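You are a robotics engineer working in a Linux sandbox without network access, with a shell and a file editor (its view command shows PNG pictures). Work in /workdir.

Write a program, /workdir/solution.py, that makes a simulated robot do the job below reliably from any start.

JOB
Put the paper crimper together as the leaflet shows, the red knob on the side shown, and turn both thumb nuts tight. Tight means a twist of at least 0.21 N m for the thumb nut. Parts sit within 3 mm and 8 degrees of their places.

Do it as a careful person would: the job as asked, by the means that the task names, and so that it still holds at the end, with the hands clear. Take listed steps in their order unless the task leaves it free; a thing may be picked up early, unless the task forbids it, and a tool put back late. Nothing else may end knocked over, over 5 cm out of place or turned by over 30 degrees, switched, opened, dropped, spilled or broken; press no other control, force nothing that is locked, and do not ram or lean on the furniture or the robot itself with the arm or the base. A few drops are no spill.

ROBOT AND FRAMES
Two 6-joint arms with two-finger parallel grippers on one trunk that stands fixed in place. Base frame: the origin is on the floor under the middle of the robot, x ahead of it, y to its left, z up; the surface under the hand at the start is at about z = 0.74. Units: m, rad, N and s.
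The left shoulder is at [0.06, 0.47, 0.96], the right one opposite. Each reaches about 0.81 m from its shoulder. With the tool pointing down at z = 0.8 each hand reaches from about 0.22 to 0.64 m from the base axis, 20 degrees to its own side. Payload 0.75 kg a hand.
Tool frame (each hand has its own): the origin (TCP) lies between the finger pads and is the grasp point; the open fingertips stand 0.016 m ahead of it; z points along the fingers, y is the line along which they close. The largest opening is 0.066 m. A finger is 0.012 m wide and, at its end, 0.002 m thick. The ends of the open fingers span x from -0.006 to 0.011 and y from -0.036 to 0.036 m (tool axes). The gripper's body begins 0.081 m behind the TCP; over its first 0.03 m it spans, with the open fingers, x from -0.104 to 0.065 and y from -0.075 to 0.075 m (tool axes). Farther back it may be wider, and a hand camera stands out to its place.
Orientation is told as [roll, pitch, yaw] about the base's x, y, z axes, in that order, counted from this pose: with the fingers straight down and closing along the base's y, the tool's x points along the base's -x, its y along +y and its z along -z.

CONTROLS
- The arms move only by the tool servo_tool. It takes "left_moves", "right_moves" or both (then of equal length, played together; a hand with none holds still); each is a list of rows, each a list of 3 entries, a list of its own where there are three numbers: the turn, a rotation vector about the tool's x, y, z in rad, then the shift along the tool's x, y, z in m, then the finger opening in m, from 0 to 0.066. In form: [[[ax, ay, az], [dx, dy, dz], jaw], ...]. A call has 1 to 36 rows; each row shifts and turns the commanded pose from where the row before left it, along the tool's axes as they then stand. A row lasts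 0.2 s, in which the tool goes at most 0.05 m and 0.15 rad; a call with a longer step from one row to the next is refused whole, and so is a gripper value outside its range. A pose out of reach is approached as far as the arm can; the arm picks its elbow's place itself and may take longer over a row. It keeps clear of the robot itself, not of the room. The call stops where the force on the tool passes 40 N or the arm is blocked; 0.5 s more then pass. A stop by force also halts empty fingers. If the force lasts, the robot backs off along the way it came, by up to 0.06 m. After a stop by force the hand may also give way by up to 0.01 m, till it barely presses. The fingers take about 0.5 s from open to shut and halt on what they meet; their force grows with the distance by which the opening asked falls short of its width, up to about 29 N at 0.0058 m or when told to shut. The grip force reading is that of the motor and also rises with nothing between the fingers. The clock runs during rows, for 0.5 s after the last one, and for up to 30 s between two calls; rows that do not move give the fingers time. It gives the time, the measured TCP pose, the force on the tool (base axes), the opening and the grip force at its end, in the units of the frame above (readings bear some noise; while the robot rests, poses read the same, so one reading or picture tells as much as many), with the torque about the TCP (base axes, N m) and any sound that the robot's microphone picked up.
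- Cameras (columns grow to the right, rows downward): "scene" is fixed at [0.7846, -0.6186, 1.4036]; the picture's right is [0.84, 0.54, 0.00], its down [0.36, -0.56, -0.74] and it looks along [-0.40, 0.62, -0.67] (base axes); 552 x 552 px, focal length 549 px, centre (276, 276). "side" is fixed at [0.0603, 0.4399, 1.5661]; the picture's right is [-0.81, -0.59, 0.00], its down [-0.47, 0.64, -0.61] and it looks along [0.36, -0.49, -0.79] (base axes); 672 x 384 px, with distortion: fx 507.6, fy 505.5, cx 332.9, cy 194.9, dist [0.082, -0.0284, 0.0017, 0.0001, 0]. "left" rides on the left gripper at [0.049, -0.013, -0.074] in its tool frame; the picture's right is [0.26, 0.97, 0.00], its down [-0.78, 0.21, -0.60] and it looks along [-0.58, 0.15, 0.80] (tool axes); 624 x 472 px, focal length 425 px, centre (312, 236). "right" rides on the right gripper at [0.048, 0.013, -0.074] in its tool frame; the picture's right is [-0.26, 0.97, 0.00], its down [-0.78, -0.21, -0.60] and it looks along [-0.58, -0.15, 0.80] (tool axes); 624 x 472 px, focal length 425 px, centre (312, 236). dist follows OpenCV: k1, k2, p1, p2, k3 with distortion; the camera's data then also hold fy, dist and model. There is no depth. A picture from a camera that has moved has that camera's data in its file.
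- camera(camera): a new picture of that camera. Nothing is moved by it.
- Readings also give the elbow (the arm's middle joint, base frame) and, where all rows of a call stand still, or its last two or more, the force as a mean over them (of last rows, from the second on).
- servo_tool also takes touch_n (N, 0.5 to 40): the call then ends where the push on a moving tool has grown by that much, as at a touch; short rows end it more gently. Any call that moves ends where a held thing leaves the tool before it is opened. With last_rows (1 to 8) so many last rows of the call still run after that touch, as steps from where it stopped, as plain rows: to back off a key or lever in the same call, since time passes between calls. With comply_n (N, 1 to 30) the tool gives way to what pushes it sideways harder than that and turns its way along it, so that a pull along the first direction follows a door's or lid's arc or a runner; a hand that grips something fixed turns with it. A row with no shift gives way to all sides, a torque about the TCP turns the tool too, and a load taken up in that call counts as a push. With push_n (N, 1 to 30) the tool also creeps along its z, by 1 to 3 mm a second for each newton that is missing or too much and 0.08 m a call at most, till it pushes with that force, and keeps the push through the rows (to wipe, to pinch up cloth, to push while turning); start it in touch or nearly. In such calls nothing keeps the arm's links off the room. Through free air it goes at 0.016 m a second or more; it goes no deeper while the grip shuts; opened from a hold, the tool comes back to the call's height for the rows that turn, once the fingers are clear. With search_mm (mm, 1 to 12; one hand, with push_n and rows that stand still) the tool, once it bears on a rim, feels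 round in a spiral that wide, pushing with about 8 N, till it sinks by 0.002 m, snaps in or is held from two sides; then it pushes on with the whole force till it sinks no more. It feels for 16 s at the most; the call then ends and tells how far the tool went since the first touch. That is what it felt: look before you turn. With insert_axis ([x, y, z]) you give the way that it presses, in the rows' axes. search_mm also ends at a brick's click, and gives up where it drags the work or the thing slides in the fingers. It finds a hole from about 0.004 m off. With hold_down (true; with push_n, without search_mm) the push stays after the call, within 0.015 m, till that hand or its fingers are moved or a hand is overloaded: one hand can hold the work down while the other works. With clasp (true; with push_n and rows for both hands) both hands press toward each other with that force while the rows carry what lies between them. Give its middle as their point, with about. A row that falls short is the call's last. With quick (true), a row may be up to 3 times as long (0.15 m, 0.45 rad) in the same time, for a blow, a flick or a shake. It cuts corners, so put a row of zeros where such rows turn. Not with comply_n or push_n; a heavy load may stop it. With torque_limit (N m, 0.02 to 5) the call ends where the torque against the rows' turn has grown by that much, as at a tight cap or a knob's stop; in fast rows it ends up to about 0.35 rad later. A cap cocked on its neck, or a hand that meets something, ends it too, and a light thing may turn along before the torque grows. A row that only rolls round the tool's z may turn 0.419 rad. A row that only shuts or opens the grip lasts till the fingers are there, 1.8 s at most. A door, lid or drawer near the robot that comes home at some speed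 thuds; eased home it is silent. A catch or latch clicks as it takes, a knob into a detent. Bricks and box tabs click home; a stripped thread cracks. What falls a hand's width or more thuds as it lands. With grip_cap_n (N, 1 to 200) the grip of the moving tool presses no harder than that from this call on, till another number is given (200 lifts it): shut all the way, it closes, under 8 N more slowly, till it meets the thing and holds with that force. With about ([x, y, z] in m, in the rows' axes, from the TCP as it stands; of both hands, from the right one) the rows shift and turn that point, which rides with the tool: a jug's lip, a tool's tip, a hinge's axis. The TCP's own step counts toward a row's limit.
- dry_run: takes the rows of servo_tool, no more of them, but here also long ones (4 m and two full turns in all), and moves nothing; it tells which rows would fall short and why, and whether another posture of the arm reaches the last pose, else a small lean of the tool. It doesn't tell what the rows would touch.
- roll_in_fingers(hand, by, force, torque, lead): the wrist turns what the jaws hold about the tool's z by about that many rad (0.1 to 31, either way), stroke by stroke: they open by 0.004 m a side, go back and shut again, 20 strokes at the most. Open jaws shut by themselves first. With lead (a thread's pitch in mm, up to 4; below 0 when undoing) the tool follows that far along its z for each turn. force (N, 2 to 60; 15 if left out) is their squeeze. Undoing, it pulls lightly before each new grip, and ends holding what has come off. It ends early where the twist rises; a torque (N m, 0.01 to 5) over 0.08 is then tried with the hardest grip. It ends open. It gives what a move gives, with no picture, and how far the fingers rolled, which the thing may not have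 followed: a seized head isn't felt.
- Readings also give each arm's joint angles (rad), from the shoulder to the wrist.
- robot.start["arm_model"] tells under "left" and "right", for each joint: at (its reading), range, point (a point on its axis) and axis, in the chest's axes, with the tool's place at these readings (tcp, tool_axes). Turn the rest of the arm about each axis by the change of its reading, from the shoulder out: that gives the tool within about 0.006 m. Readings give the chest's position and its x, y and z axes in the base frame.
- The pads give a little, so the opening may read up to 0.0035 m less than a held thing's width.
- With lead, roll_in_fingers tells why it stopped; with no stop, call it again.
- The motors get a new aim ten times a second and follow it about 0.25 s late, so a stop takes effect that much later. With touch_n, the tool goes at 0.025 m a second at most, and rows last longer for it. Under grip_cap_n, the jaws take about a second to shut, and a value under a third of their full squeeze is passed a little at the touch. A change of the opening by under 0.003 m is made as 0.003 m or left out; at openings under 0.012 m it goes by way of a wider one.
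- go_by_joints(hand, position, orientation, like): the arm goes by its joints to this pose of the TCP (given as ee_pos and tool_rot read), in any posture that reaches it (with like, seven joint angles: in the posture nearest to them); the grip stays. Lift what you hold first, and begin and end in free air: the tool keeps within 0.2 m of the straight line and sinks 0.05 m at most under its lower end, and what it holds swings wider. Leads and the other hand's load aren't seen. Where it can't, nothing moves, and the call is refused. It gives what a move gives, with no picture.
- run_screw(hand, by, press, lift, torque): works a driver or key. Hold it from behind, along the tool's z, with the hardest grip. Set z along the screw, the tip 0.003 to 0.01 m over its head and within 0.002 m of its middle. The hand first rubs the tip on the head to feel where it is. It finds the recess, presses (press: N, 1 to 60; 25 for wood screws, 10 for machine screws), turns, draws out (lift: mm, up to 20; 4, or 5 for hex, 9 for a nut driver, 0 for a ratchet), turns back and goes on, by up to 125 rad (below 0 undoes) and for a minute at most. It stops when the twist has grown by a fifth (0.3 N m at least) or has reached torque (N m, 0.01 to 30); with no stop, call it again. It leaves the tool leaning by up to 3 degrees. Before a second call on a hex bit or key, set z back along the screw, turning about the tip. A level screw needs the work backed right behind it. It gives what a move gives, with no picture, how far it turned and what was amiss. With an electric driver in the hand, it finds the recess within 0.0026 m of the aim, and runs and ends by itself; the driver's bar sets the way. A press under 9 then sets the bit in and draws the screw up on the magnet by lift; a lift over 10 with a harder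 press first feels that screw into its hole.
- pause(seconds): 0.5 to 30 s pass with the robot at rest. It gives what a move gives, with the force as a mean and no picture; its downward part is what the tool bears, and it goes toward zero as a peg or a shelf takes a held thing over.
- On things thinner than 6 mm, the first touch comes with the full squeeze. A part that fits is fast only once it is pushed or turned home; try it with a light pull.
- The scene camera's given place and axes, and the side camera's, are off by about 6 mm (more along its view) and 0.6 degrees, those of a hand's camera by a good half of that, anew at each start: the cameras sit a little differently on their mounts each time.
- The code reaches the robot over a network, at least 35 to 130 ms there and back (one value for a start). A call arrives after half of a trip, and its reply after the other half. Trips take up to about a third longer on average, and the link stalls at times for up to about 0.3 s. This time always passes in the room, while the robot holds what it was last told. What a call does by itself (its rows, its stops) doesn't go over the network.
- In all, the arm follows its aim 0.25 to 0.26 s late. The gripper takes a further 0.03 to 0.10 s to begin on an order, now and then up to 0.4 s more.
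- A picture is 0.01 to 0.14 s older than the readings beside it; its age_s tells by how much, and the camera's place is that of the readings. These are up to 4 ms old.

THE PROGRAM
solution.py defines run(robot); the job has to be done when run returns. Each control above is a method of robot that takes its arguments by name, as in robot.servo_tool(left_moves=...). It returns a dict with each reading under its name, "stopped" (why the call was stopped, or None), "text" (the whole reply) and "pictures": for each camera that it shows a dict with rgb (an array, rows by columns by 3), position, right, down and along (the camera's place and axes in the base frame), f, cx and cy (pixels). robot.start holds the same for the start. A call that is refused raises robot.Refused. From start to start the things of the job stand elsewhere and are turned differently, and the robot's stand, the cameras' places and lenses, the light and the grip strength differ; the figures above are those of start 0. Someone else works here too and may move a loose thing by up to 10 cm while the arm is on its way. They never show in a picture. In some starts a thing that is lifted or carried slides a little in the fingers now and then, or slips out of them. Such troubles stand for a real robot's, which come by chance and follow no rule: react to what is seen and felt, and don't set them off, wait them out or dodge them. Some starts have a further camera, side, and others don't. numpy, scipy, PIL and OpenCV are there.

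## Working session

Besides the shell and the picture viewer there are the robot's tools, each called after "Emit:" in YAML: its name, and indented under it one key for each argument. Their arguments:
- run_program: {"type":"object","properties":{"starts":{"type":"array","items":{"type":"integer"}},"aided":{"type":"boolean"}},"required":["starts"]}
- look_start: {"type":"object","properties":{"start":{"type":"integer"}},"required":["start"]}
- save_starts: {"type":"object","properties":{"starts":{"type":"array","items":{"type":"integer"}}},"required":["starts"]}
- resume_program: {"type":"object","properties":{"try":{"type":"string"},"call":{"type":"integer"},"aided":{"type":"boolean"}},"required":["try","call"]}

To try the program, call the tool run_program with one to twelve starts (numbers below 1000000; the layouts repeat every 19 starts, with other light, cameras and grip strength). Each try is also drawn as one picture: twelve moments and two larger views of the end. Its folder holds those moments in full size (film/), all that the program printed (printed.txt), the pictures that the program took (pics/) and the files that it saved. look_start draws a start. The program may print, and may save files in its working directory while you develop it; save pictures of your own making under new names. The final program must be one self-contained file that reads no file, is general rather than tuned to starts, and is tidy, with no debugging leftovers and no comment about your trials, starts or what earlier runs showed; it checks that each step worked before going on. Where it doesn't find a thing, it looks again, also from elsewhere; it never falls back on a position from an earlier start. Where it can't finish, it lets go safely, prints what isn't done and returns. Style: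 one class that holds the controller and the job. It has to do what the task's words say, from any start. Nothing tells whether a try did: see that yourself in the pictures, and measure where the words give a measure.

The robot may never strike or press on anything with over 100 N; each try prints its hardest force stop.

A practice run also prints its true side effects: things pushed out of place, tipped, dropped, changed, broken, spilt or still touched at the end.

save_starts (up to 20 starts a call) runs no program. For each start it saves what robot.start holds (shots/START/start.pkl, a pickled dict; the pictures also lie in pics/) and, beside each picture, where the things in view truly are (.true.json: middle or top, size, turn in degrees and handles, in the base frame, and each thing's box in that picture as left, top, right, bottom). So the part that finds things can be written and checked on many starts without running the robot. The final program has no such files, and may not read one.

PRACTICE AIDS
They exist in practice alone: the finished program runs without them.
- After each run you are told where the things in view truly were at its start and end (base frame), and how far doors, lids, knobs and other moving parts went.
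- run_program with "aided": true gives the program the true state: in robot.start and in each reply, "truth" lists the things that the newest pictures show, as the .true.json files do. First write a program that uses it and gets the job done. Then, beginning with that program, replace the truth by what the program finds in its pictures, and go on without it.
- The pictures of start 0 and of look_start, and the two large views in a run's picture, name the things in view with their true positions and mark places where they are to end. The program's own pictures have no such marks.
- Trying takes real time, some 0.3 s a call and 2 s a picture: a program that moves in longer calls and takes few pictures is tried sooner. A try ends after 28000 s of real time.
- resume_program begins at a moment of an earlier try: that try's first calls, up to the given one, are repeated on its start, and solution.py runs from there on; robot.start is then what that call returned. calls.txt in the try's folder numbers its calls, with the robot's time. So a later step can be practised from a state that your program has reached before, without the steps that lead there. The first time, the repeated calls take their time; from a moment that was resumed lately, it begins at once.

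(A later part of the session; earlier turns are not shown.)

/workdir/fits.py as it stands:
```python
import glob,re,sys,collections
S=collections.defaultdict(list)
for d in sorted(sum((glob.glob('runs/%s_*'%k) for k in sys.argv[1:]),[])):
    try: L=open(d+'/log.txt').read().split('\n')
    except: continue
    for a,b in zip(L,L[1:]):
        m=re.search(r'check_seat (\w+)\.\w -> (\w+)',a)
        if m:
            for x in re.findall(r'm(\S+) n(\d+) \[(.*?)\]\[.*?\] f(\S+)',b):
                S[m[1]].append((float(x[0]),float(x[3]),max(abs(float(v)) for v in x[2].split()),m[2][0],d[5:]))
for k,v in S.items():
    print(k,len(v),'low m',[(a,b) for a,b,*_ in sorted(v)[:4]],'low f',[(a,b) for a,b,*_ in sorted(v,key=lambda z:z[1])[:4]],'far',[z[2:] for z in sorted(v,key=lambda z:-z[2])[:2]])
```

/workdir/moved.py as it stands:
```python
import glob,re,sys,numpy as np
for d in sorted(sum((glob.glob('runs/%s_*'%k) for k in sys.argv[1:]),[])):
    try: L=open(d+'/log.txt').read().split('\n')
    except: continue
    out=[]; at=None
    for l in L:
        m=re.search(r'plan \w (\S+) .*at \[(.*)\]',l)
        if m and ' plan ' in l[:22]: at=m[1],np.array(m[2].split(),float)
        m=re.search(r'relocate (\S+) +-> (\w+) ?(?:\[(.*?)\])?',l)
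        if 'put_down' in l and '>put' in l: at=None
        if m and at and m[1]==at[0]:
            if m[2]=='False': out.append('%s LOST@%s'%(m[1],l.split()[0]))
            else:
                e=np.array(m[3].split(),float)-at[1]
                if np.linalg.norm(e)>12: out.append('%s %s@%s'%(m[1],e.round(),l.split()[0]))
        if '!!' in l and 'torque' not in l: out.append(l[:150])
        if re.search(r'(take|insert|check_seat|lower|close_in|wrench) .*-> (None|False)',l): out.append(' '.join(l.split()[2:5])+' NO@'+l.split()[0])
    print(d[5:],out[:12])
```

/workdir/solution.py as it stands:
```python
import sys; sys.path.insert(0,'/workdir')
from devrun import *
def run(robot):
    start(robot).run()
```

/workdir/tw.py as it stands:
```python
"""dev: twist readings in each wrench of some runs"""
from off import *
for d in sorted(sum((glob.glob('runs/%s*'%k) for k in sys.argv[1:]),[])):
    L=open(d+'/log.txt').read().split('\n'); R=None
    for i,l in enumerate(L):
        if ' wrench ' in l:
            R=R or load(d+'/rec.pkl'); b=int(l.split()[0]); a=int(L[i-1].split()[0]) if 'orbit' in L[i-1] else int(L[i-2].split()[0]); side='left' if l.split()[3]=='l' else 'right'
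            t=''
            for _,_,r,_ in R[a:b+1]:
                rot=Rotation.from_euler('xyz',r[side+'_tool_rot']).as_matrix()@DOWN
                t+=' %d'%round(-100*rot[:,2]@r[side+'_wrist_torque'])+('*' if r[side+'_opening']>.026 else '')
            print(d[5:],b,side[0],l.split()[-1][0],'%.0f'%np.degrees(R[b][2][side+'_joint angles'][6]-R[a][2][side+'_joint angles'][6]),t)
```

```bash
cd /workdir; ./py moved.py 048 | cut -c1-400; ./py tw.py 048 | cut -c1-160; ./py fits.py 048 | cut -c1-200 | head -40; for d in runs/048_*; do echo "$d: sweeps $(grep -c ' sweep ' $d/log.txt) shifts $(grep -c '>shift' $d/log.txt) wiggles $(grep -c wiggle $d/log.txt) draws $(grep -c '>draw' $d/log.txt) tighten $(grep -c '>tighten' $d/log.txt) frameNone $(awk '$1>26' $d/log.txt| grep -c 'sight_frame  -> None')"; done
```

```text
048_start139 ['brass.r [ 42. -17.   0.]@141', 'brass.r [23. -9.  0.]@143', ' 383   624     !! stopped in row 1 (right hand): the held thing left the tool; the commanded pose is now the measured one ["right joints allow a turn ', 'insert thumb.r [0 NO@384']
048_start144 []
048_start145 []
048_start147 []
048_start148 ['nylon.r [-10.  14.  -0.]@28', 'nylon.r [-35.  44.  -0.]@30']
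048_start149 ['plain.r [-13. -16.  12.]@193', 'wrench r -> NO@539']
048_start153 ['take l brass.l NO@40', 'lower bridge.l [0 NO@283', 'wrench r -> NO@606']
048_start139 364 l T -10  -26 -12 19 28 32 32 34 35 33 37 37
048_start139 514 r T 10  -27 -17 24 33 31 31 32 41 34 40 35
048_start139 538 l T -3  -32 -22 17 37 32 38 37
048_start139 563 r T 4  -25 -20 20 27 34 39 38
048_start144 374 l T -10  -21 -17 15 24 30 31 28 32 37 37
048_start144 486 r T 7  -25 -18 21 29 32 32 40 36
048_start144 510 l T -5  -30 -25 23 31 34 31 37 38
048_start144 532 r T 1  -34 -28 12 38 36
048_start145 396 l T -14  -26 -12 14 25 30 31 31 30 35 34 33 41 38
048_start145 533 r T 7  -33 -17 10 32 34 32 33 37 34
048_start145 558 l T -7  -28 -18 18 27 39 28 37 30 38 36
048_start145 578 r T 1  -7 -4 26 51 44
048_start147 368 l T -7  -30 -22 15 29 28 36 32 37 35
048_start147 488 r T 8  -26 -17 20 33 29 30 37 31 39 36
048_start147 511 l T -6  -30 -25 9 31 33 34 35 39
048_start147 533 r T 2  -41 -28 9 33 40 35
048_start148 406 l T -5  -30 -19 19 32 34 28 38 34
048_start148 555 r T 7  -33 -19 11 33 39 32 36 31 40 36
048_start148 583 l T -11  -26 -17 15 26 29 37 29 33 36 32 36 40
048_start148 605 r T 1  -31 -18 12 43 35
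048_start149 388 l T -9  -26 -16 16 28 35 26 32 33 35 35
048_start149 539 r F 47  -24 -17 8 27 23 23 23 9 8 9 7 12 9 14 14 8 14 10 13 16 21 21 21 18 19 26 29 30 30 29 38
048_start149 566 r T 22  -24* -18* 16* 19* 13* 11 8 -8 12 24 30 25 31 34 37 30 37 39
048_start149 590 l T -5  -28 -20 16 28 37 29 34 35
048_start149 628 r T 24  -30* -18* 18* 17* 2 4 5 14 15 28 29 33 32 33 35 34 42 33 42 40
048_start153 410 l T -7  -32 -16 17 25 30 34 33 35 36
048_start153 534 r T 6  -30 -20 18 27 33 32 36 36
048_start153 568 l T -7  -34 -22 10 28 33 37 33 37 36
048_start153 606 r F 27  -16 -10 25 31 35 32 34 28 25 23 29 23 4 2 4 9 5 12 8 12
048_start153 624 r T 2  -37 -32 9 33 39 35
feed 7 low m [(0.96, 0.99), (0.96, 0.99), (0.98, 0.97), (0.98, 0.99)] low f [(0.98, 0.97), (0.96, 0.99), (0.99, 0.99), (0.96, 0.99)] far [(0.7, 'T', '048_start139'), (0.6, 'T', '048_start144')]
knob 7 low m [(0.65, 0.95), (0.69, 0.96), (0.71, 0.96), (0.73, 0.94)] low f [(0.73, 0.94), (0.65, 0.95), (0.8, 0.96), (0.71, 0.96)] far [(1.1, 'T', '048_start144'), (1.0, 'T', '048_start145')]
brass 14 low m [(0.57, 0.92), (0.6, 0.83), (0.63, 0.8), (0.66, 0.97)] low f [(0.71, 0.78), (0.63, 0.8), (0.6, 0.83), (0.87, 0.91)] far [(1.4, 'T', '048_start149'), (1.2, 'T', '048_start145')]
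plain 7 low m [(0.81, 0.99), (0.82, 0.99), (0.85, 0.99), (0.86, 0.99)] low f [(0.9, 0.99), (0.86, 0.99), (0.87, 0.99), (0.85, 0.99)] far [(2.8, 'T', '048_start148'), (1.4, 'T', '048_start144')]
nylon 14 low m [(0.66, 0.99), (0.72, 0.99), (0.73, 0.99), (0.8, 0.99)] low f [(0.85, 0.98), (0.81, 0.99), (0.86, 0.99), (0.83, 0.99)] far [(2.6, 'T', '048_start145'), (2.2, 'T', '048_start148')]
bridge 7 low m [(0.96, 0.57), (0.96, 0.99), (0.97, 0.88), (0.97, 0.99)] low f [(0.96, 0.57), (0.97, 0.88), (0.98, 0.95), (0.98, 0.99)] far [(1.3, 'T', '048_start149'), (1.2, 'T', '048_start139')]
thumb 14 low m [(0.73, 0.96), (0.75, 0.97), (0.77, 0.97), (0.77, 0.97)] low f [(0.98, 0.96), (0.73, 0.96), (0.97, 0.96), (0.88, 0.96)] far [(1.5, 'T', '048_start139'), (1.3, 'T', '048_start145')]
runs/048_start139: sweeps 3 shifts 1 wiggles 2 draws 2 tighten 4 frameNone 5
runs/048_start144: sweeps 2 shifts 3 wiggles 4 draws 1 tighten 4 frameNone 1
runs/048_start145: sweeps 2 shifts 4 wiggles 3 draws 1 tighten 4 frameNone 0
runs/048_start147: sweeps 2 shifts 2 wiggles 3 draws 2 tighten 4 frameNone 0
runs/048_start148: sweeps 2 shifts 3 wiggles 5 draws 3 tighten 4 frameNone 1
runs/048_start149: sweeps 3 shifts 4 wiggles 3 draws 1 tighten 4 frameNone 7
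runs/048_start153: sweeps 2 shifts 4 wiggles 9 draws 2 tighten 4 frameNone 0
```

```bash
cd /workdir && awk '$1>=372 && $1<=415' runs/048_start139/log.txt | grep -v 'glide . .*True\|travel . .*True' | cut -c1-140; echo; awk '$1>=188 && $1<=200' runs/048_start149/log.txt | cut -c1-140; echo; for s in 139 149; do awk '$1>26' runs/048_start$s/log.txt| grep -B2 'sight_frame  -> None' | cut -c1-100 | head -24; done
```

```text
 375   616    relocate thumb.r  -> True [386.3 -379.1 757.5][0.4 0.3 7.8]
 375   616    plan r thumb.r   -> plan c0.01 lean 1>0 at [386 -379 758] 
 375   616   hover r thumb.r   -> plan c0.01 lean 1>0 at [386 -379 758] 
 377   618    relocate thumb.r  -> True [386.5 -379.8 756.7][-0.3 0.3 -172.3]
 379   620    settle r [390 -379 772] 0.0012 -> True [-0.4 -0.3 0.3][-0.2 0.1 0.1]
 379   620   close_in r thumb.r plan c0.01 lean 1>0 at [386 -379 758] -> True 
 380   621   set_jaw r 0 -> True 25.8
 382   622   inspect r  2.5000 -> True [3.1 -0.1 15.7][179.3 1.0 -0.5]
 382   622     fit m0.92 n269 [-0.5 0.1 -0.9][-0.7 -0.3 -0.6] f0.96 s0.98
 382   622  take r thumb.r   -> plan c0.01 lean 1>0 at [386 -379 758] 
 382   622  >insert thumb.r [0 0 0]
 383   624     !! stopped in row 1 (right hand): the held thing left the tool; the commanded pose is now the measured one ["right joints all
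 383   624    travel r [460 -66 902] -> False [69.9 313.7 93.4][-0.7 -0.8 24.8]
 384   624    inspect r  1.2000 -> False [3.1 -0.1 15.7][179.3 1.0 -0.5]
 384   624   line_up thumb.r [0 0 0] -> False 
 384   624   >put_down r
 384   624   put_down r -> None 
 384   624  insert thumb.r [0 0 0] -> False 
 399   641  sweep r 0 ->  
 399   641  plan r thumb.r   -> plan c0.00 lean 0>0 at [385 -382 757] 
 399   641  >take r thumb.r  
 399   641    plan r thumb.r   -> plan c0.00 lean 0>0 at [385 -382 757] 
 401   644    relocate thumb.r  -> True [385.7 -382.7 757.0][0.4 0.4 -4.9]
 401   644    plan r thumb.r   -> plan c0.01 lean 1>0 at [386 -383 757] 
 401   644   hover r thumb.r   -> plan c0.01 lean 1>0 at [386 -383 757] 
 403   646    relocate thumb.r  -> True [385.9 -382.6 756.7][0.2 0.2 24.9]
 404   647    settle r [389 -381 772] 0.0012 -> True [0.4 0.6 1.0][0.1 -0.2 0.0]
 404   647   close_in r thumb.r plan c0.01 lean 1>0 at [386 -383 757] -> True 
 405   648   set_jaw r 0 -> True 27.0
 407   650   inspect r  2.5000 -> True [2.5 -0.1 14.8][0.4 -179.9 -0.9]
 407   650     fit m0.92 n269 [0.3 -0.1 -0.7][-0.5 0.1 -0.3] f0.96 s0.98
 407   650  take r thumb.r   -> plan c0.01 lean 1>0 at [386 -383 757] 
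 407   650  >insert thumb.r [0 0 0]
 409   654    inspect r  1.2000 -> True [2.2 -0.1 15.2][-0.4 179.3 0.7]
 409   654      fit m0.91 n268 [0.3 -0.0 -0.4][0.1 -0.8 -0.0] f0.97 s0.98
 409   654    sight_frame  -> None 
 409   654    sight_frame  -> None 
 411   656    inspect r  1.2000 -> True [2.1 -0.1 15.3][-0.4 179.3 0.6]
 411   656      fit m0.90 n267 [0.1 -0.0 -0.1][0.1 -0.1 0.0] f0.96 s0.98
 411   656    sight_frame  -> m0.89 n166 [0.3 0.1 0.4][0.0 -0.0 -0.1] 
 415   661    settle r [460 -67 893] 0.0008 -> False [-2.2 0.3 2.1][-0.2 0.4 0.2]
 415   661   line_up thumb.r [0 0 0] -> True 

 188   288   lower brass.r [0 0 0] -> True 
 189   289    set_jaw r 0.0267 -> True 26.9
 190   290    glide r [428 -58 892] -> True [0.6 -0.3 -0.2][-0.1 -0.1 -0.0]
 190   290   let_go r 0.0267 0.0697 -> None 
 191   290    sight_frame  -> m0.76 n369 [-0.1 -0.1 0.0][0.0 -0.0 0.0] 
 191   290   check_seat brass.r -> True 
 191   290     fit m0.86 n108 [0.4 -0.6 1.4][0.1 0.1 -0.1] f0.97 s0.27
 191   290  insert brass.r [0 0 0] -> True 
 191   290 install brass.r -> None [420.8 -0.5 2.8]
 191   290 CHECKPOINT install
 191   290 >install plain.r
 191   290  plan r plain.r   -> plan c0.05 lean 8>8 at [568 -178 763] 
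 191   290  >take r plain.r  
 191   290    plan r plain.r   -> plan c0.05 lean 8>8 at [568 -178 763] 
 192   296    travel r [558 -174 831] -> True [-0.4 1.5 -0.8][-0.3 0.2 -0.1]
 193   296    relocate plain.r  -> True [554.7 -193.7 774.8][-0.0 -0.2 179.5]
 193   296    plan r plain.r   -> plan c0.04 lean 0>8 at [555 -194 775] 
 194   298    travel r [555 -190 844] -> True [-0.5 1.0 -0.3][-0.0 0.3 -0.1]
 195   298    relocate plain.r  -> True [555.6 -191.4 770.8][-0.0 -1.4 179.9]
 195   298    plan r plain.r   -> plan c0.03 lean 1>8 at [556 -191 771] 
 195   298   hover r plain.r   -> plan c0.03 lean 1>8 at [556 -191 771] 
 196   300    glide r [556 -188 808] -> True [-0.0 1.8 -0.8][0.3 0.1 0.3]
 197   300    relocate plain.r  -> True [554.3 -194.1 775.2][0.1 -0.0 -0.6]
 198   302    glide r [554 -191 784] -> True [-0.2 0.0 -0.7][0.1 0.3 0.0]
 198   302    settle r [554 -191 784] 0.0012 -> True [-0.2 0.0 -0.7][0.1 0.3 0.0]
 198   302   close_in r plain.r plan c0.03 lean 1>8 at [556 -191 771] -> True 
 199   303   set_jaw r 0 -> True 29.2
 200   304   glide r [554 -191 818] -> True [0.4 1.0 4.2][-0.1 -0.5 0.0]

 256   397    inspect l  1.2000 -> True [3.2 0.0 14.7][-0.0 179.6 -0.5]
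 256   397      fit m0.87 n245 [-0.0 -0.0 0.3][0.1 -0.4 -0.0] f0.98 s0.96
 256   397    sight_frame  -> None 
 256   397    sight_frame  -> None 
--
 409   654    inspect r  1.2000 -> True [2.2 -0.1 15.2][-0.4 179.3 0.7]
 409   654      fit m0.91 n268 [0.3 -0.0 -0.4][0.1 -0.8 -0.0] f0.97 s0.98
 409   654    sight_frame  -> None 
 409   654    sight_frame  -> None 
--
 418   665    glide r [460 -67 921] -> True [0.7 -0.8 0.6][-0.3 -0.1 -0.2]
 418   665   let_go r 0.0340 0.0400 -> None 
 419   665    sight_frame  -> None 
 298   447 >tighten thumb.l 0.1153
 299   452  travel l [402 60 911] -> True [-1.3 -0.2 -0.9][0.1 0.2 0.0]
 300   452  sight_frame  -> None 
--
 407   664    inspect r  1.2000 -> True [2.4 -0.0 15.3][-0.6 178.6 -6.0]
 407   664      fit m0.88 n283 [0.2 0.0 -0.3][0.4 -0.3 0.0] f0.93 s0.99
 407   664    sight_frame  -> None 
 407   664    sight_frame  -> None 
--
 415   674    glide r [440 -56 917] -> True [-1.5 0.8 -1.0][-0.2 0.0 -0.1]
 415   674   let_go r 0.0345 0.0400 -> None 
 416   674    sight_frame  -> None 
 416   674    sight_frame  -> None 
--
 430   692   sight_frame  -> m0.72 n250 [-1.0 -0.0 -0.3][0.0 0.0 -0.1] 
 430   692   sight_frame  -> m0.82 n257 [0.1 -0.4 0.7][-0.1 -0.0 -0.0] 
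 430   692   sight_frame  -> None 
 430   692   sight_frame  -> m0.68 n142 [-0.2 1.1 -0.5][0.1 0.0 0.0] 
 430   692   sight_frame  -> None 
```

```bash
cd /workdir && awk '$1>=27 && $1<=48' runs/048_start153/log.txt | cut -c1-140; echo; awk '$1>=270 && $1<=300' runs/048_start153/log.txt | cut -c1-140;  grep -h 'haul\|draw_frame ->' runs/048_start148/log.txt | cut -c1-100
```

```text
  27    72    travel r [240 -420 1000] -> True [-1.3 -0.2 -1.9][0.1 0.0 -0.3]
  29    78    travel l [397 -40 829] -> True [0.7 1.3 -1.0][0.2 0.3 -0.2]
  30    78    relocate brass.l  -> True [393.6 -61.3 757.1][-0.1 0.1 -8.6]
  30    78    plan l brass.l   -> plan c0.15 lean 15>15 at [394 -61 757] 
  30    78   hover l brass.l   -> plan c0.15 lean 15>15 at [394 -61 757] 
  31    81    glide l [396 -48 787] -> True [-0.6 1.1 -1.7][-0.1 0.1 0.1]
  32    81    relocate brass.l  -> True [393.3 -60.6 756.6][0.1 0.3 -8.8]
  33    83    glide l [395 -52 769] -> True [-0.7 0.8 -2.4][0.0 0.1 0.1]
  35    85    settle l [395 -52 769] 0.0012 -> True [0.5 0.4 1.7][0.0 -0.1 -0.0]
  35    85   close_in l brass.l plan c0.15 lean 15>15 at [394 -61 757] -> True 
  36    86   set_jaw l 0 -> True 20.9
  37    87   glide l [394 -53 802] -> True [-1.1 1.1 -0.2][-0.2 0.1 0.1]
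  38    87   inspect l  2.5000 -> False [-4.6 0.0 12.3][-119.3 -119.3 15.7]
  39    88    set_jaw l 0.0318 -> True 32.0
  40    90    glide l [398 -39 864] -> True [-0.1 0.6 -0.2][0.1 -0.0 0.0]
  40    90   let_go l 0.0318 0.0600 -> None 
  40    90  take l brass.l   -> None 
  40    90 shift brass.l -> None [591.8 -19.3 0.7]
  40    90 CHECKPOINT shift
  40    90 >shift nylon.r
  40    90  plan l nylon.r   -> plan c0.49 lean 30>15 at [407 -105 757] 
  40    90  plan r nylon.r   -> plan c-0.02 lean 1>0 at [407 -105 757] 
  40    90  >take r nylon.r  
  40    90    plan r nylon.r   -> plan c-0.02 lean 1>0 at [407 -105 757] 
  41    94    travel l [240 420 1000] -> True [1.1 0.6 0.7][0.1 -0.2 0.1]
  43    99    travel r [409 -101 831] -> True [0.5 -0.2 -1.5][0.1 -0.0 -0.2]
  44    99    relocate nylon.r  -> True [407.9 -107.5 756.4][0.2 0.2 54.6]
  44    99    plan r nylon.r   -> plan c-0.02 lean 0>0 at [408 -107 756] 
  44    99   hover r nylon.r   -> plan c-0.02 lean 0>0 at [408 -107 756] 
  45   101    glide r [410 -105 786] -> True [-0.3 -0.5 -0.8][-0.2 -0.1 0.1]
  46   101    relocate nylon.r  -> True [408.1 -107.3 755.6][-0.8 0.1 54.4]
  47   103    glide r [410 -105 770] -> True [-0.5 0.5 -0.9][0.1 -0.1 0.0]
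  47   103    settle r [410 -105 770] 0.0012 -> True [-0.5 0.5 -0.9][0.1 -0.1 0.0]
  47   103   close_in r nylon.r plan c-0.02 lean 0>0 at [408 -107 756] -> True 
  48   104   set_jaw r 0 -> True 20.2

 270   470    settle l [651 241 773] 0.0012 -> False [0.2 0.9 -1.8][-0.2 -0.5 0.3]
 270   470   close_in l bridge.l plan c0.49 lean 14>14 at [653 242 761] -> True 
 271   472   set_jaw l 0 -> True 52.2
 272   473   glide l [649 240 810] -> True [0.9 -0.9 3.1][-0.4 -0.5 0.3]
 273   473   inspect l  2.5000 -> True [5.0 -0.1 14.0][-117.2 -118.3 1.0]
 273   473     fit m0.96 n585 [0.0 -0.1 -0.5][0.0 -0.9 0.4] f0.95 s0.73
 273   473  take l bridge.l   -> plan c0.49 lean 14>14 at [653 242 761] 
 273   473  >insert bridge.l [0 0 0]
 274   478    travel l [451 -23 898] -> True [3.2 -1.4 1.7][-0.2 -0.1 0.2]
 275   478    inspect l  1.2000 -> True [4.9 -0.0 14.1][-117.2 -118.3 0.9]
 275   478      fit m0.94 n583 [0.1 -0.2 -0.1][-0.0 0.0 -0.0] f0.98 s0.73
 275   478    sight_frame  -> m0.80 n134 [-0.9 0.6 -0.4][0.1 0.1 -0.1] 
 276   479    glide l [450 -22 890] -> True [-4.3 4.8 -14.0][1.8 1.4 -0.2]
 278   481    settle l [450 -22 889] 0.0008 -> False [0.5 -2.0 3.5][-0.7 -0.3 -0.0]
 278   481   line_up bridge.l [0 0 0] -> True 
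 279   482    glide l [450 -22 875] -> True [0.7 -0.0 -3.3][0.1 0.2 0.7]
 280   484    glide l [450 -22 863] -> True [0.2 1.5 -10.4][0.7 0.4 0.6]
 281   489    wiggle l [450 -22 863] 0.0030 0.0015 -> True [0.6 1.6 -10.5][0.7 0.7 0.4]
 282   495    wiggle l [450 -22 863] 0.0045 0.0030 -> True [0.7 1.8 -12.3][0.7 0.6 0.6]
 283   501    wiggle l [450 -22 863] 0.0065 0.0040 -> True [0.9 3.1 -9.1][0.6 0.8 0.3]
 283   501   lower bridge.l [0 0 0] -> False 
 284   502   glide l [450 -22 898] -> True [1.4 0.5 3.8][-0.3 -0.1 0.3]
 285   504    travel l [450 -22 898] -> True [1.6 -1.7 0.4][-0.3 -0.3 0.1]
 286   504    inspect l  1.2000 -> True [5.9 -0.0 10.7][-114.9 -112.9 10.0]
 286   504      fit m0.98 n439 [-0.5 1.8 3.0][8.1 -0.7 2.3] f0.98 s0.74
 286   504    sight_frame  -> m0.77 n110 [-0.2 -0.1 0.3][-0.0 -0.0 0.2] 
 287   505    glide l [451 -22 887] -> True [0.2 -1.1 2.3][-0.4 -0.3 -0.2]
 289   507    settle l [451 -22 886] 0.0008 -> False [-1.0 0.1 0.6][0.2 0.1 0.1]
 289   507   line_up bridge.l [0 0 0] -> True 
 290   509    glide l [451 -22 872] -> True [-1.2 -0.6 -0.9][-0.0 0.0 -0.2]
 291   510    glide l [451 -22 860] -> True [-1.5 -0.5 -0.7][0.0 0.1 -0.1]
 291   510   lower bridge.l [0 0 0] -> True 
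 292   512    set_jaw l 0.0592 -> True 59.0
 293   513    glide l [448 -9 899] -> True [-0.1 0.0 -0.1][-0.1 0.0 0.0]
 293   513   let_go l 0.0592 0.0400 -> None 
 294   513    sight_frame  -> m0.81 n153 [0.5 0.7 0.3][-0.0 -0.0 0.2] 
 294   513   check_seat bridge.l -> True 
 294   513     fit m0.97 n423 [0.7 -0.5 -0.0][-0.3 -0.5 0.1] f0.99 s0.67
 294   513  insert bridge.l [0 0 0] -> True 
 294   513 install bridge.l -> None [452.6 -19.8 -5.3]
 294   513 CHECKPOINT install
 294   513 >install thumb.l
 294   513  plan l thumb.l   -> plan c0.02 lean 0>0 at [401 350 757] 
 294   513  >take l thumb.l  
 294   513    plan l thumb.l   -> plan c0.02 lean 0>0 at [401 350 757] 
 295   518    travel l [404 349 832] -> True [-0.8 -0.2 -0.2][-0.1 0.0 -0.3]
 296   518    relocate thumb.l  -> True [400.7 350.3 756.5][0.7 0.4 -11.9]
 296   518    plan l thumb.l   -> plan c0.02 lean 1>0 at [401 350 756] 
 296   518   hover l thumb.l   -> plan c0.02 lean 1>0 at [401 350 756] 
 297   520    glide l [404 349 786] -> True [-0.0 0.6 0.2][0.3 -0.0 -0.2]
 298   520    relocate thumb.l  -> True [400.8 350.0 755.6][0.2 0.4 -12.2]
 299   521    glide l [404 349 771] -> True [-0.1 1.0 -0.4][0.3 -0.1 -0.1]
 299   521    settle l [404 349 771] 0.0012 -> True [-0.1 1.0 -0.4][0.3 -0.1 -0.1]
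 299   521   close_in l thumb.l plan c0.02 lean 1>0 at [401 350 756] -> True 
 300   523   set_jaw l 0 -> True 25.9
  90   154   haul r -> None jaw 12.7 grip 28 frame [439.8 -19.6 -1.2]
  95   159  draw_frame -> None [445.4 -21.3 -5.6]
 122   199   haul l -> None jaw 11.9 grip 28 frame [440.4 -15.3 -0.3]
 127   204  draw_frame -> None [440.1 -13.5 0.5]
 423   693   haul r -> None jaw 51.9 grip 28 frame [431.0 -13.6 0.4]
 428   698  draw_frame -> None [431.6 -14.3 0.0]
```

```bash
cd /workdir; ls; cat build; ./build go; wc -l solution.py; head -40 solution.py
```

```text
STATE
__pycache__
armdata.pkl
bak
build
col.pkl
colstat.py
dev.py
devrun.py
e.py
final.py
fits.py
full.py
half.py
lagdata.py
lg
lib.py
mont.py
mounts.pkl
moved.py
off.py
old
pics
plot.py
py
rec.py
runs
shots
solution.py
src
start0
sub.py
t.py
t2.py
t3.py
t4.py
t5.py
t_find.py
t_sur.py
tr.py
tw.py
v
views.pkl
zoom.py
#!/bin/bash
# build: src/*.py -> final.py (and solution.py with argument "go")
cd /workdir; cat src/*.py > final.py
python - <<'P'
import ast
s=open('/workdir/final.py').read(); ast.parse(s)
for i,l in enumerate(s.split('\n')):
    if len(l)>120: print('long',i+1,len(l))
print(len(s.split('\n')),'lines')
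P
[ "$1" = go ] && cp final.py solution.py
[ "$1" = dev ] && cp full.py solution.py
true
1561 lines
1560 solution.py
"""Puts the paper crimper together as its leaflet shows and tightens both thumb nuts.

The hand cameras find each part by its colour and fit its outline to the picture's edges. Pictures of the
fingers and of the crimper's frame calibrate the cameras and the arms. The frame is drawn to where both hands
reach it, the parts are lowered into it in the leaflet's order, and the nuts are turned until they resist.
"""
from itertools import product
from types import SimpleNamespace as Record

import cv2
import numpy as np
from scipy.linalg import block_diag
from scipy.spatial import ConvexHull
from scipy.spatial.transform import Rotation

MM = 1e-3
DEG = np.pi / 180
X, Y, Z = np.eye(3)


# Poses are 4 x 4 matrices; steps and twists are a shift followed by a rotation vector.

def length(vector):
    return float(np.linalg.norm(vector))


def unit(vector):
    return np.asarray(vector, float) / (length(vector) + 1e-12)


def turn(vector):
    return cv2.Rodrigues(np.array(vector, float))[0]


def turn_vector(rotation):
    return Rotation.from_matrix(rotation).as_rotvec()


def pose(place=(0, 0, 0), rotation=np.eye(3)):
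    result = np.eye(4)
```

Emit:
run_program:
  starts: [200,201,202,203,204,205,206]
  aided: false

```text
start 200: the program ran to its end; ended at 1045 s after 650 calls; force stops 0; side effects: none; picture: runs/049_start200/film.png
truly, at the start (base frame, m): roller with red knob middle [0.569, -0.3, 0.777], turned -90.0 degrees; plain roller middle [0.654, -0.285, 0.777], turned -90.0 degrees; brass spacer block middle [0.411, -0.143, 0.758], turned 61.0 degrees; nylon pressure block middle [0.437, -0.099, 0.757], turned -22.0 degrees; brass spacer block middle [0.393, -0.296, 0.758], turned -180.0 degrees; nylon pressure block middle [0.429, -0.026, 0.757], turned 72.0 degrees; crimper bridge middle [0.65, 0.235, 0.761], turned -90.0 degrees; feed plate middle [0.555, 0.285, 0.762], turned -90.0 degrees; thumb nut middle [0.406, 0.336, 0.756], turned 68.0 degrees; thumb nut middle [0.418, -0.383, 0.756], turned -51.0 degrees; crimper frame middle [0.568, -0.025, 0.808], turned -90.0 degrees; crimper project board middle [0.55, -0.025, 0.759], turned -90.0 degrees
truly, at the end (base frame, m): roller with red knob middle [0.44, -0.036, 0.791], turned -93.0 degrees; plain roller middle [0.441, -0.022, 0.822], turned -93.0 degrees; brass spacer block middle [0.444, 0.037, 0.806], turned 87.0 degrees; nylon pressure block middle [0.437, -0.079, 0.836], turned -93.0 degrees; brass spacer block middle [0.437, -0.079, 0.806], turned 87.0 degrees; nylon pressure block middle [0.444, 0.037, 0.836], turned 87.0 degrees; crimper bridge middle [0.44, -0.021, 0.849], turned -94.0 degrees; feed plate middle [0.387, -0.018, 0.797], turned -93.0 degrees; thumb nut middle [0.427, 0.038, 0.861], turned 10.0 degrees; thumb nut middle [0.454, -0.08, 0.861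], turned -102.0 degrees
The crimper is put together and both nuts are tight.

start 201: the program ran to its end; ended at 990 s after 613 calls; force stops 0; side effects: none; picture: runs/049_start201/film.png
truly, at the start (base frame, m): roller with red knob middle [0.469, -0.25, 0.777], turned -90.0 degrees; plain roller middle [0.554, -0.235, 0.777], turned -90.0 degrees; brass spacer block middle [0.306, -0.237, 0.758], turned -177.0 degrees; nylon pressure block middle [0.357, 0.067, 0.757], turned 108.0 degrees; brass spacer block middle [0.291, -0.12, 0.758], turned 154.0 degrees; nylon pressure block middle [0.299, 0.098, 0.757], turned 149.0 degrees; crimper bridge middle [0.55, 0.285, 0.761], turned -90.0 degrees; feed plate middle [0.455, 0.335, 0.762], turned -90.0 degrees; thumb nut middle [0.306, 0.402, 0.756], turned 130.0 degrees; thumb nut middle [0.364, -0.335, 0.756], turned 86.0 degrees; crimper frame middle [0.468, 0.025, 0.808], turned -90.0 degrees; crimper project board middle [0.45, 0.025, 0.759], turned -90.0 degrees; crimper leaflet middle [0.772, 0.131, 0.873], turned -85.0 degrees
truly, at the end (base frame, m): roller with red knob middle [0.426, -0.036, 0.791], turned -93.0 degrees; plain roller middle [0.427, -0.022, 0.822], turned -92.0 degrees; brass spacer block middle [0.425, -0.08, 0.806], turned 88.0 degrees; nylon pressure block middle [0.425, -0.08, 0.836], turned 88.0 degrees; brass spacer block middle [0.429, 0.037, 0.806], turned -92.0 degrees; nylon pressure block middle [0.429, 0.036, 0.836], turned -92.0 degrees; crimper bridge middle [0.426, -0.022, 0.849], turned 88.0 degrees; feed plate middle [0.373, -0.019, 0.797], turned -92.0 degrees; thumb nut middle [0.412, 0.037, 0.861], turned 28.0 degrees; thumb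 nut middle [0.441, -0.08, 0.861], turned 88.0 degrees
The crimper is put together and both nuts are tight.

start 202: the program ran to its end; ended at 972 s after 558 calls; force stops 0; side effects: none; picture: runs/049_start202/film.png
truly, at the start (base frame, m): roller with red knob middle [0.536, -0.297, 0.767], turned -2.0 degrees; plain roller middle [0.554, -0.185, 0.777], turned -90.0 degrees; brass spacer block middle [0.352, 0.044, 0.758], turned -38.0 degrees; nylon pressure block middle [0.393, 0.314, 0.757], turned 134.0 degrees; brass spacer block middle [0.312, -0.059, 0.758], turned 119.0 degrees; nylon pressure block middle [0.37, 0.13, 0.757], turned -2.0 degrees; crimper bridge middle [0.55, 0.335, 0.761], turned -90.0 degrees; feed plate middle [0.455, 0.385, 0.762], turned -90.0 degrees; thumb nut middle [0.297, 0.344, 0.756], turned 138.0 degrees; thumb nut middle [0.331, -0.242, 0.756], turned 29.0 degrees; crimper frame middle [0.468, 0.075, 0.808], turned -90.0 degrees; crimper project board middle [0.45, 0.075, 0.759], turned -90.0 degrees
truly, at the end (base frame, m): roller with red knob middle [0.415, -0.011, 0.791], turned -93.0 degrees; plain roller middle [0.416, 0.003, 0.822], turned -93.0 degrees; brass spacer block middle [0.419, 0.062, 0.806], turned -93.0 degrees; nylon pressure block middle [0.42, 0.061, 0.836], turned 87.0 degrees; brass spacer block middle [0.413, -0.055, 0.806], turned 87.0 degrees; nylon pressure block middle [0.413, -0.055, 0.836], turned -93.0 degrees; crimper bridge middle [0.416, 0.003, 0.849], turned -94.0 degrees; feed plate middle [0.363, 0.007, 0.797], turned -93.0 degrees; thumb nut middle [0.402, 0.063, 0.861], turned 72.0 degrees; thumb nut middle [0.43, -0.055, 0.861], turned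 38.0 degrees
The crimper is put together and both nuts are tight.

start 203: the program ran to its end; ended at 999 s after 615 calls; force stops 0; side effects: none; picture: runs/049_start203/film.png
truly, at the start (base frame, m): roller with red knob middle [0.519, -0.25, 0.777], turned -90.0 degrees; plain roller middle [0.604, -0.235, 0.777], turned -90.0 degrees; brass spacer block middle [0.317, 0.004, 0.751], turned -86.0 degrees; nylon pressure block middle [0.459, -0.086, 0.757], turned 131.0 degrees; brass spacer block middle [0.39, -0.136, 0.758], turned 119.0 degrees; nylon pressure block middle [0.411, 0.06, 0.757], turned -98.0 degrees; crimper bridge middle [0.6, 0.285, 0.761], turned -90.0 degrees; feed plate middle [0.505, 0.335, 0.762], turned -90.0 degrees; thumb nut middle [0.358, 0.366, 0.756], turned 123.0 degrees; thumb nut middle [0.394, -0.361, 0.756], turned 143.0 degrees; crimper frame middle [0.517, 0.025, 0.808], turned -90.0 degrees; crimper project board middle [0.5, 0.025, 0.759], turned -90.0 degrees
truly, at the end (base frame, m): roller with red knob middle [0.445, -0.031, 0.791], turned -89.0 degrees; plain roller middle [0.446, -0.017, 0.822], turned -89.0 degrees; brass spacer block middle [0.444, 0.042, 0.806], turned -89.0 degrees; nylon pressure block middle [0.446, -0.075, 0.836], turned 91.0 degrees; brass spacer block middle [0.446, -0.075, 0.806], turned 91.0 degrees; nylon pressure block middle [0.444, 0.042, 0.836], turned -89.0 degrees; crimper bridge middle [0.445, -0.016, 0.849], turned -89.0 degrees; feed plate middle [0.392, -0.017, 0.797], turned -89.0 degrees; thumb nut middle [0.427, 0.041, 0.861], turned 74.0 degrees; thumb nut middle [0.463, -0.074, 0.861], turned 109.0 degrees
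The crimper is put together and both nuts are tight.

start 204: the program ran to its end; ended at 969 s after 597 calls; force stops 0; side effects: none; picture: runs/049_start204/film.png
truly, at the start (base frame, m): roller with red knob middle [0.519, -0.25, 0.777], turned -90.0 degrees; plain roller middle [0.604, -0.235, 0.777], turned -90.0 degrees; brass spacer block middle [0.362, 0.069, 0.758], turned -134.0 degrees; nylon pressure block middle [0.461, 0.257, 0.757], turned 144.0 degrees; brass spacer block middle [0.333, -0.231, 0.758], turned 36.0 degrees; nylon pressure block middle [0.411, 0.035, 0.757], turned -45.0 degrees; crimper bridge middle [0.6, 0.285, 0.761], turned -90.0 degrees; feed plate middle [0.505, 0.335, 0.762], turned -90.0 degrees; thumb nut middle [0.351, 0.334, 0.756], turned 69.0 degrees; thumb nut middle [0.43, -0.303, 0.756], turned -95.0 degrees; crimper frame middle [0.518, 0.025, 0.808], turned -90.0 degrees; crimper project board middle [0.5, 0.025, 0.759], turned -90.0 degrees
truly, at the end (base frame, m): roller with red knob middle [0.443, -0.034, 0.791], turned -86.0 degrees; plain roller middle [0.443, -0.019, 0.822], turned -86.0 degrees; brass spacer block middle [0.439, 0.039, 0.806], turned -86.0 degrees; nylon pressure block middle [0.439, 0.039, 0.836], turned 94.0 degrees; brass spacer block middle [0.446, -0.077, 0.806], turned -86.0 degrees; nylon pressure block middle [0.447, -0.077, 0.836], turned -86.0 degrees; crimper bridge middle [0.442, -0.02, 0.849], turned -87.0 degrees; feed plate middle [0.389, -0.022, 0.797], turned -86.0 degrees; thumb nut middle [0.422, 0.038, 0.861], turned 30.0 degrees; thumb nut middle [0.463, -0.076, 0.861], turned -133.0 degrees
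The crimper is put together and both nuts are tight.

start 205: the program ran to its end; ended at 907 s after 541 calls; force stops 0; side effects: none; picture: runs/049_start205/film.png
truly, at the start (base frame, m): roller with red knob middle [0.469, -0.3, 0.777], turned -90.0 degrees; plain roller middle [0.554, -0.285, 0.777], turned -90.0 degrees; brass spacer block middle [0.37, 0.047, 0.758], turned 152.0 degrees; nylon pressure block middle [0.349, -0.028, 0.757], turned -121.0 degrees; brass spacer block middle [0.433, -0.161, 0.758], turned -141.0 degrees; nylon pressure block middle [0.408, 0.31, 0.757], turned 178.0 degrees; crimper bridge middle [0.55, 0.235, 0.761], turned -90.0 degrees; feed plate middle [0.455, 0.285, 0.762], turned -90.0 degrees; thumb nut middle [0.291, 0.328, 0.756], turned -149.0 degrees; thumb nut middle [0.341, -0.308, 0.756], turned -54.0 degrees; crimper frame middle [0.468, -0.025, 0.808], turned -90.0 degrees; crimper project board middle [0.45, -0.025, 0.759], turned -90.0 degrees
truly, at the end (base frame, m): roller with red knob middle [0.437, -0.027, 0.791], turned -91.0 degrees; plain roller middle [0.436, -0.013, 0.822], turned -90.0 degrees; brass spacer block middle [0.437, 0.045, 0.806], turned 89.0 degrees; nylon pressure block middle [0.436, -0.071, 0.836], turned 90.0 degrees; brass spacer block middle [0.436, -0.071, 0.806], turned -91.0 degrees; nylon pressure block middle [0.437, 0.045, 0.836], turned -91.0 degrees; crimper bridge middle [0.437, -0.014, 0.849], turned -91.0 degrees; feed plate middle [0.383, -0.012, 0.797], turned -91.0 degrees; thumb nut middle [0.42, 0.045, 0.861], turned 131.0 degrees; thumb nut middle [0.453, -0.071, 0.861], turned -45.0 degrees
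The crimper is put together and both nuts are tight.

start 206: the program ran to its end; ended at 975 s after 626 calls; force stops 0; side effects: none; picture: runs/049_start206/film.png
truly, at the start (base frame, m): roller with red knob middle [0.469, -0.2, 0.777], turned -90.0 degrees; plain roller middle [0.554, -0.185, 0.777], turned -90.0 degrees; brass spacer block middle [0.423, -0.035, 0.758], turned 136.0 degrees; nylon pressure block middle [0.439, 0.289, 0.757], turned -12.0 degrees; brass spacer block middle [0.333, -0.048, 0.758], turned 135.0 degrees; nylon pressure block middle [0.357, 0.047, 0.757], turned -154.0 degrees; crimper bridge middle [0.55, 0.335, 0.761], turned -90.0 degrees; feed plate middle [0.455, 0.385, 0.762], turned -90.0 degrees; thumb nut middle [0.332, 0.427, 0.756], turned 61.0 degrees; thumb nut middle [0.312, -0.245, 0.756], turned -18.0 degrees; crimper frame middle [0.468, 0.075, 0.808], turned -90.0 degrees; crimper project board middle [0.45, 0.075, 0.759], turned -90.0 degrees; crimper leaflet middle [0.76, -0.055, 0.873], turned -86.0 degrees
truly, at the end (base frame, m): roller with red knob middle [0.431, -0.004, 0.791], turned -85.0 degrees; plain roller middle [0.43, 0.011, 0.822], turned -85.0 degrees; brass spacer block middle [0.425, 0.069, 0.806], turned -85.0 degrees; nylon pressure block middle [0.425, 0.069, 0.836], turned 95.0 degrees; brass spacer block middle [0.435, -0.047, 0.806], turned 95.0 degrees; crimper bridge middle [0.429, 0.01, 0.849], turned -85.0 degrees; feed plate middle [0.377, 0.006, 0.797], turned -85.0 degrees; thumb nut middle [0.408, 0.067, 0.861], turned -10.0 degrees; thumb nut middle [0.452, -0.045, 0.861], turned -10.0 degrees
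The crimper is put together and both nuts are tight.
```

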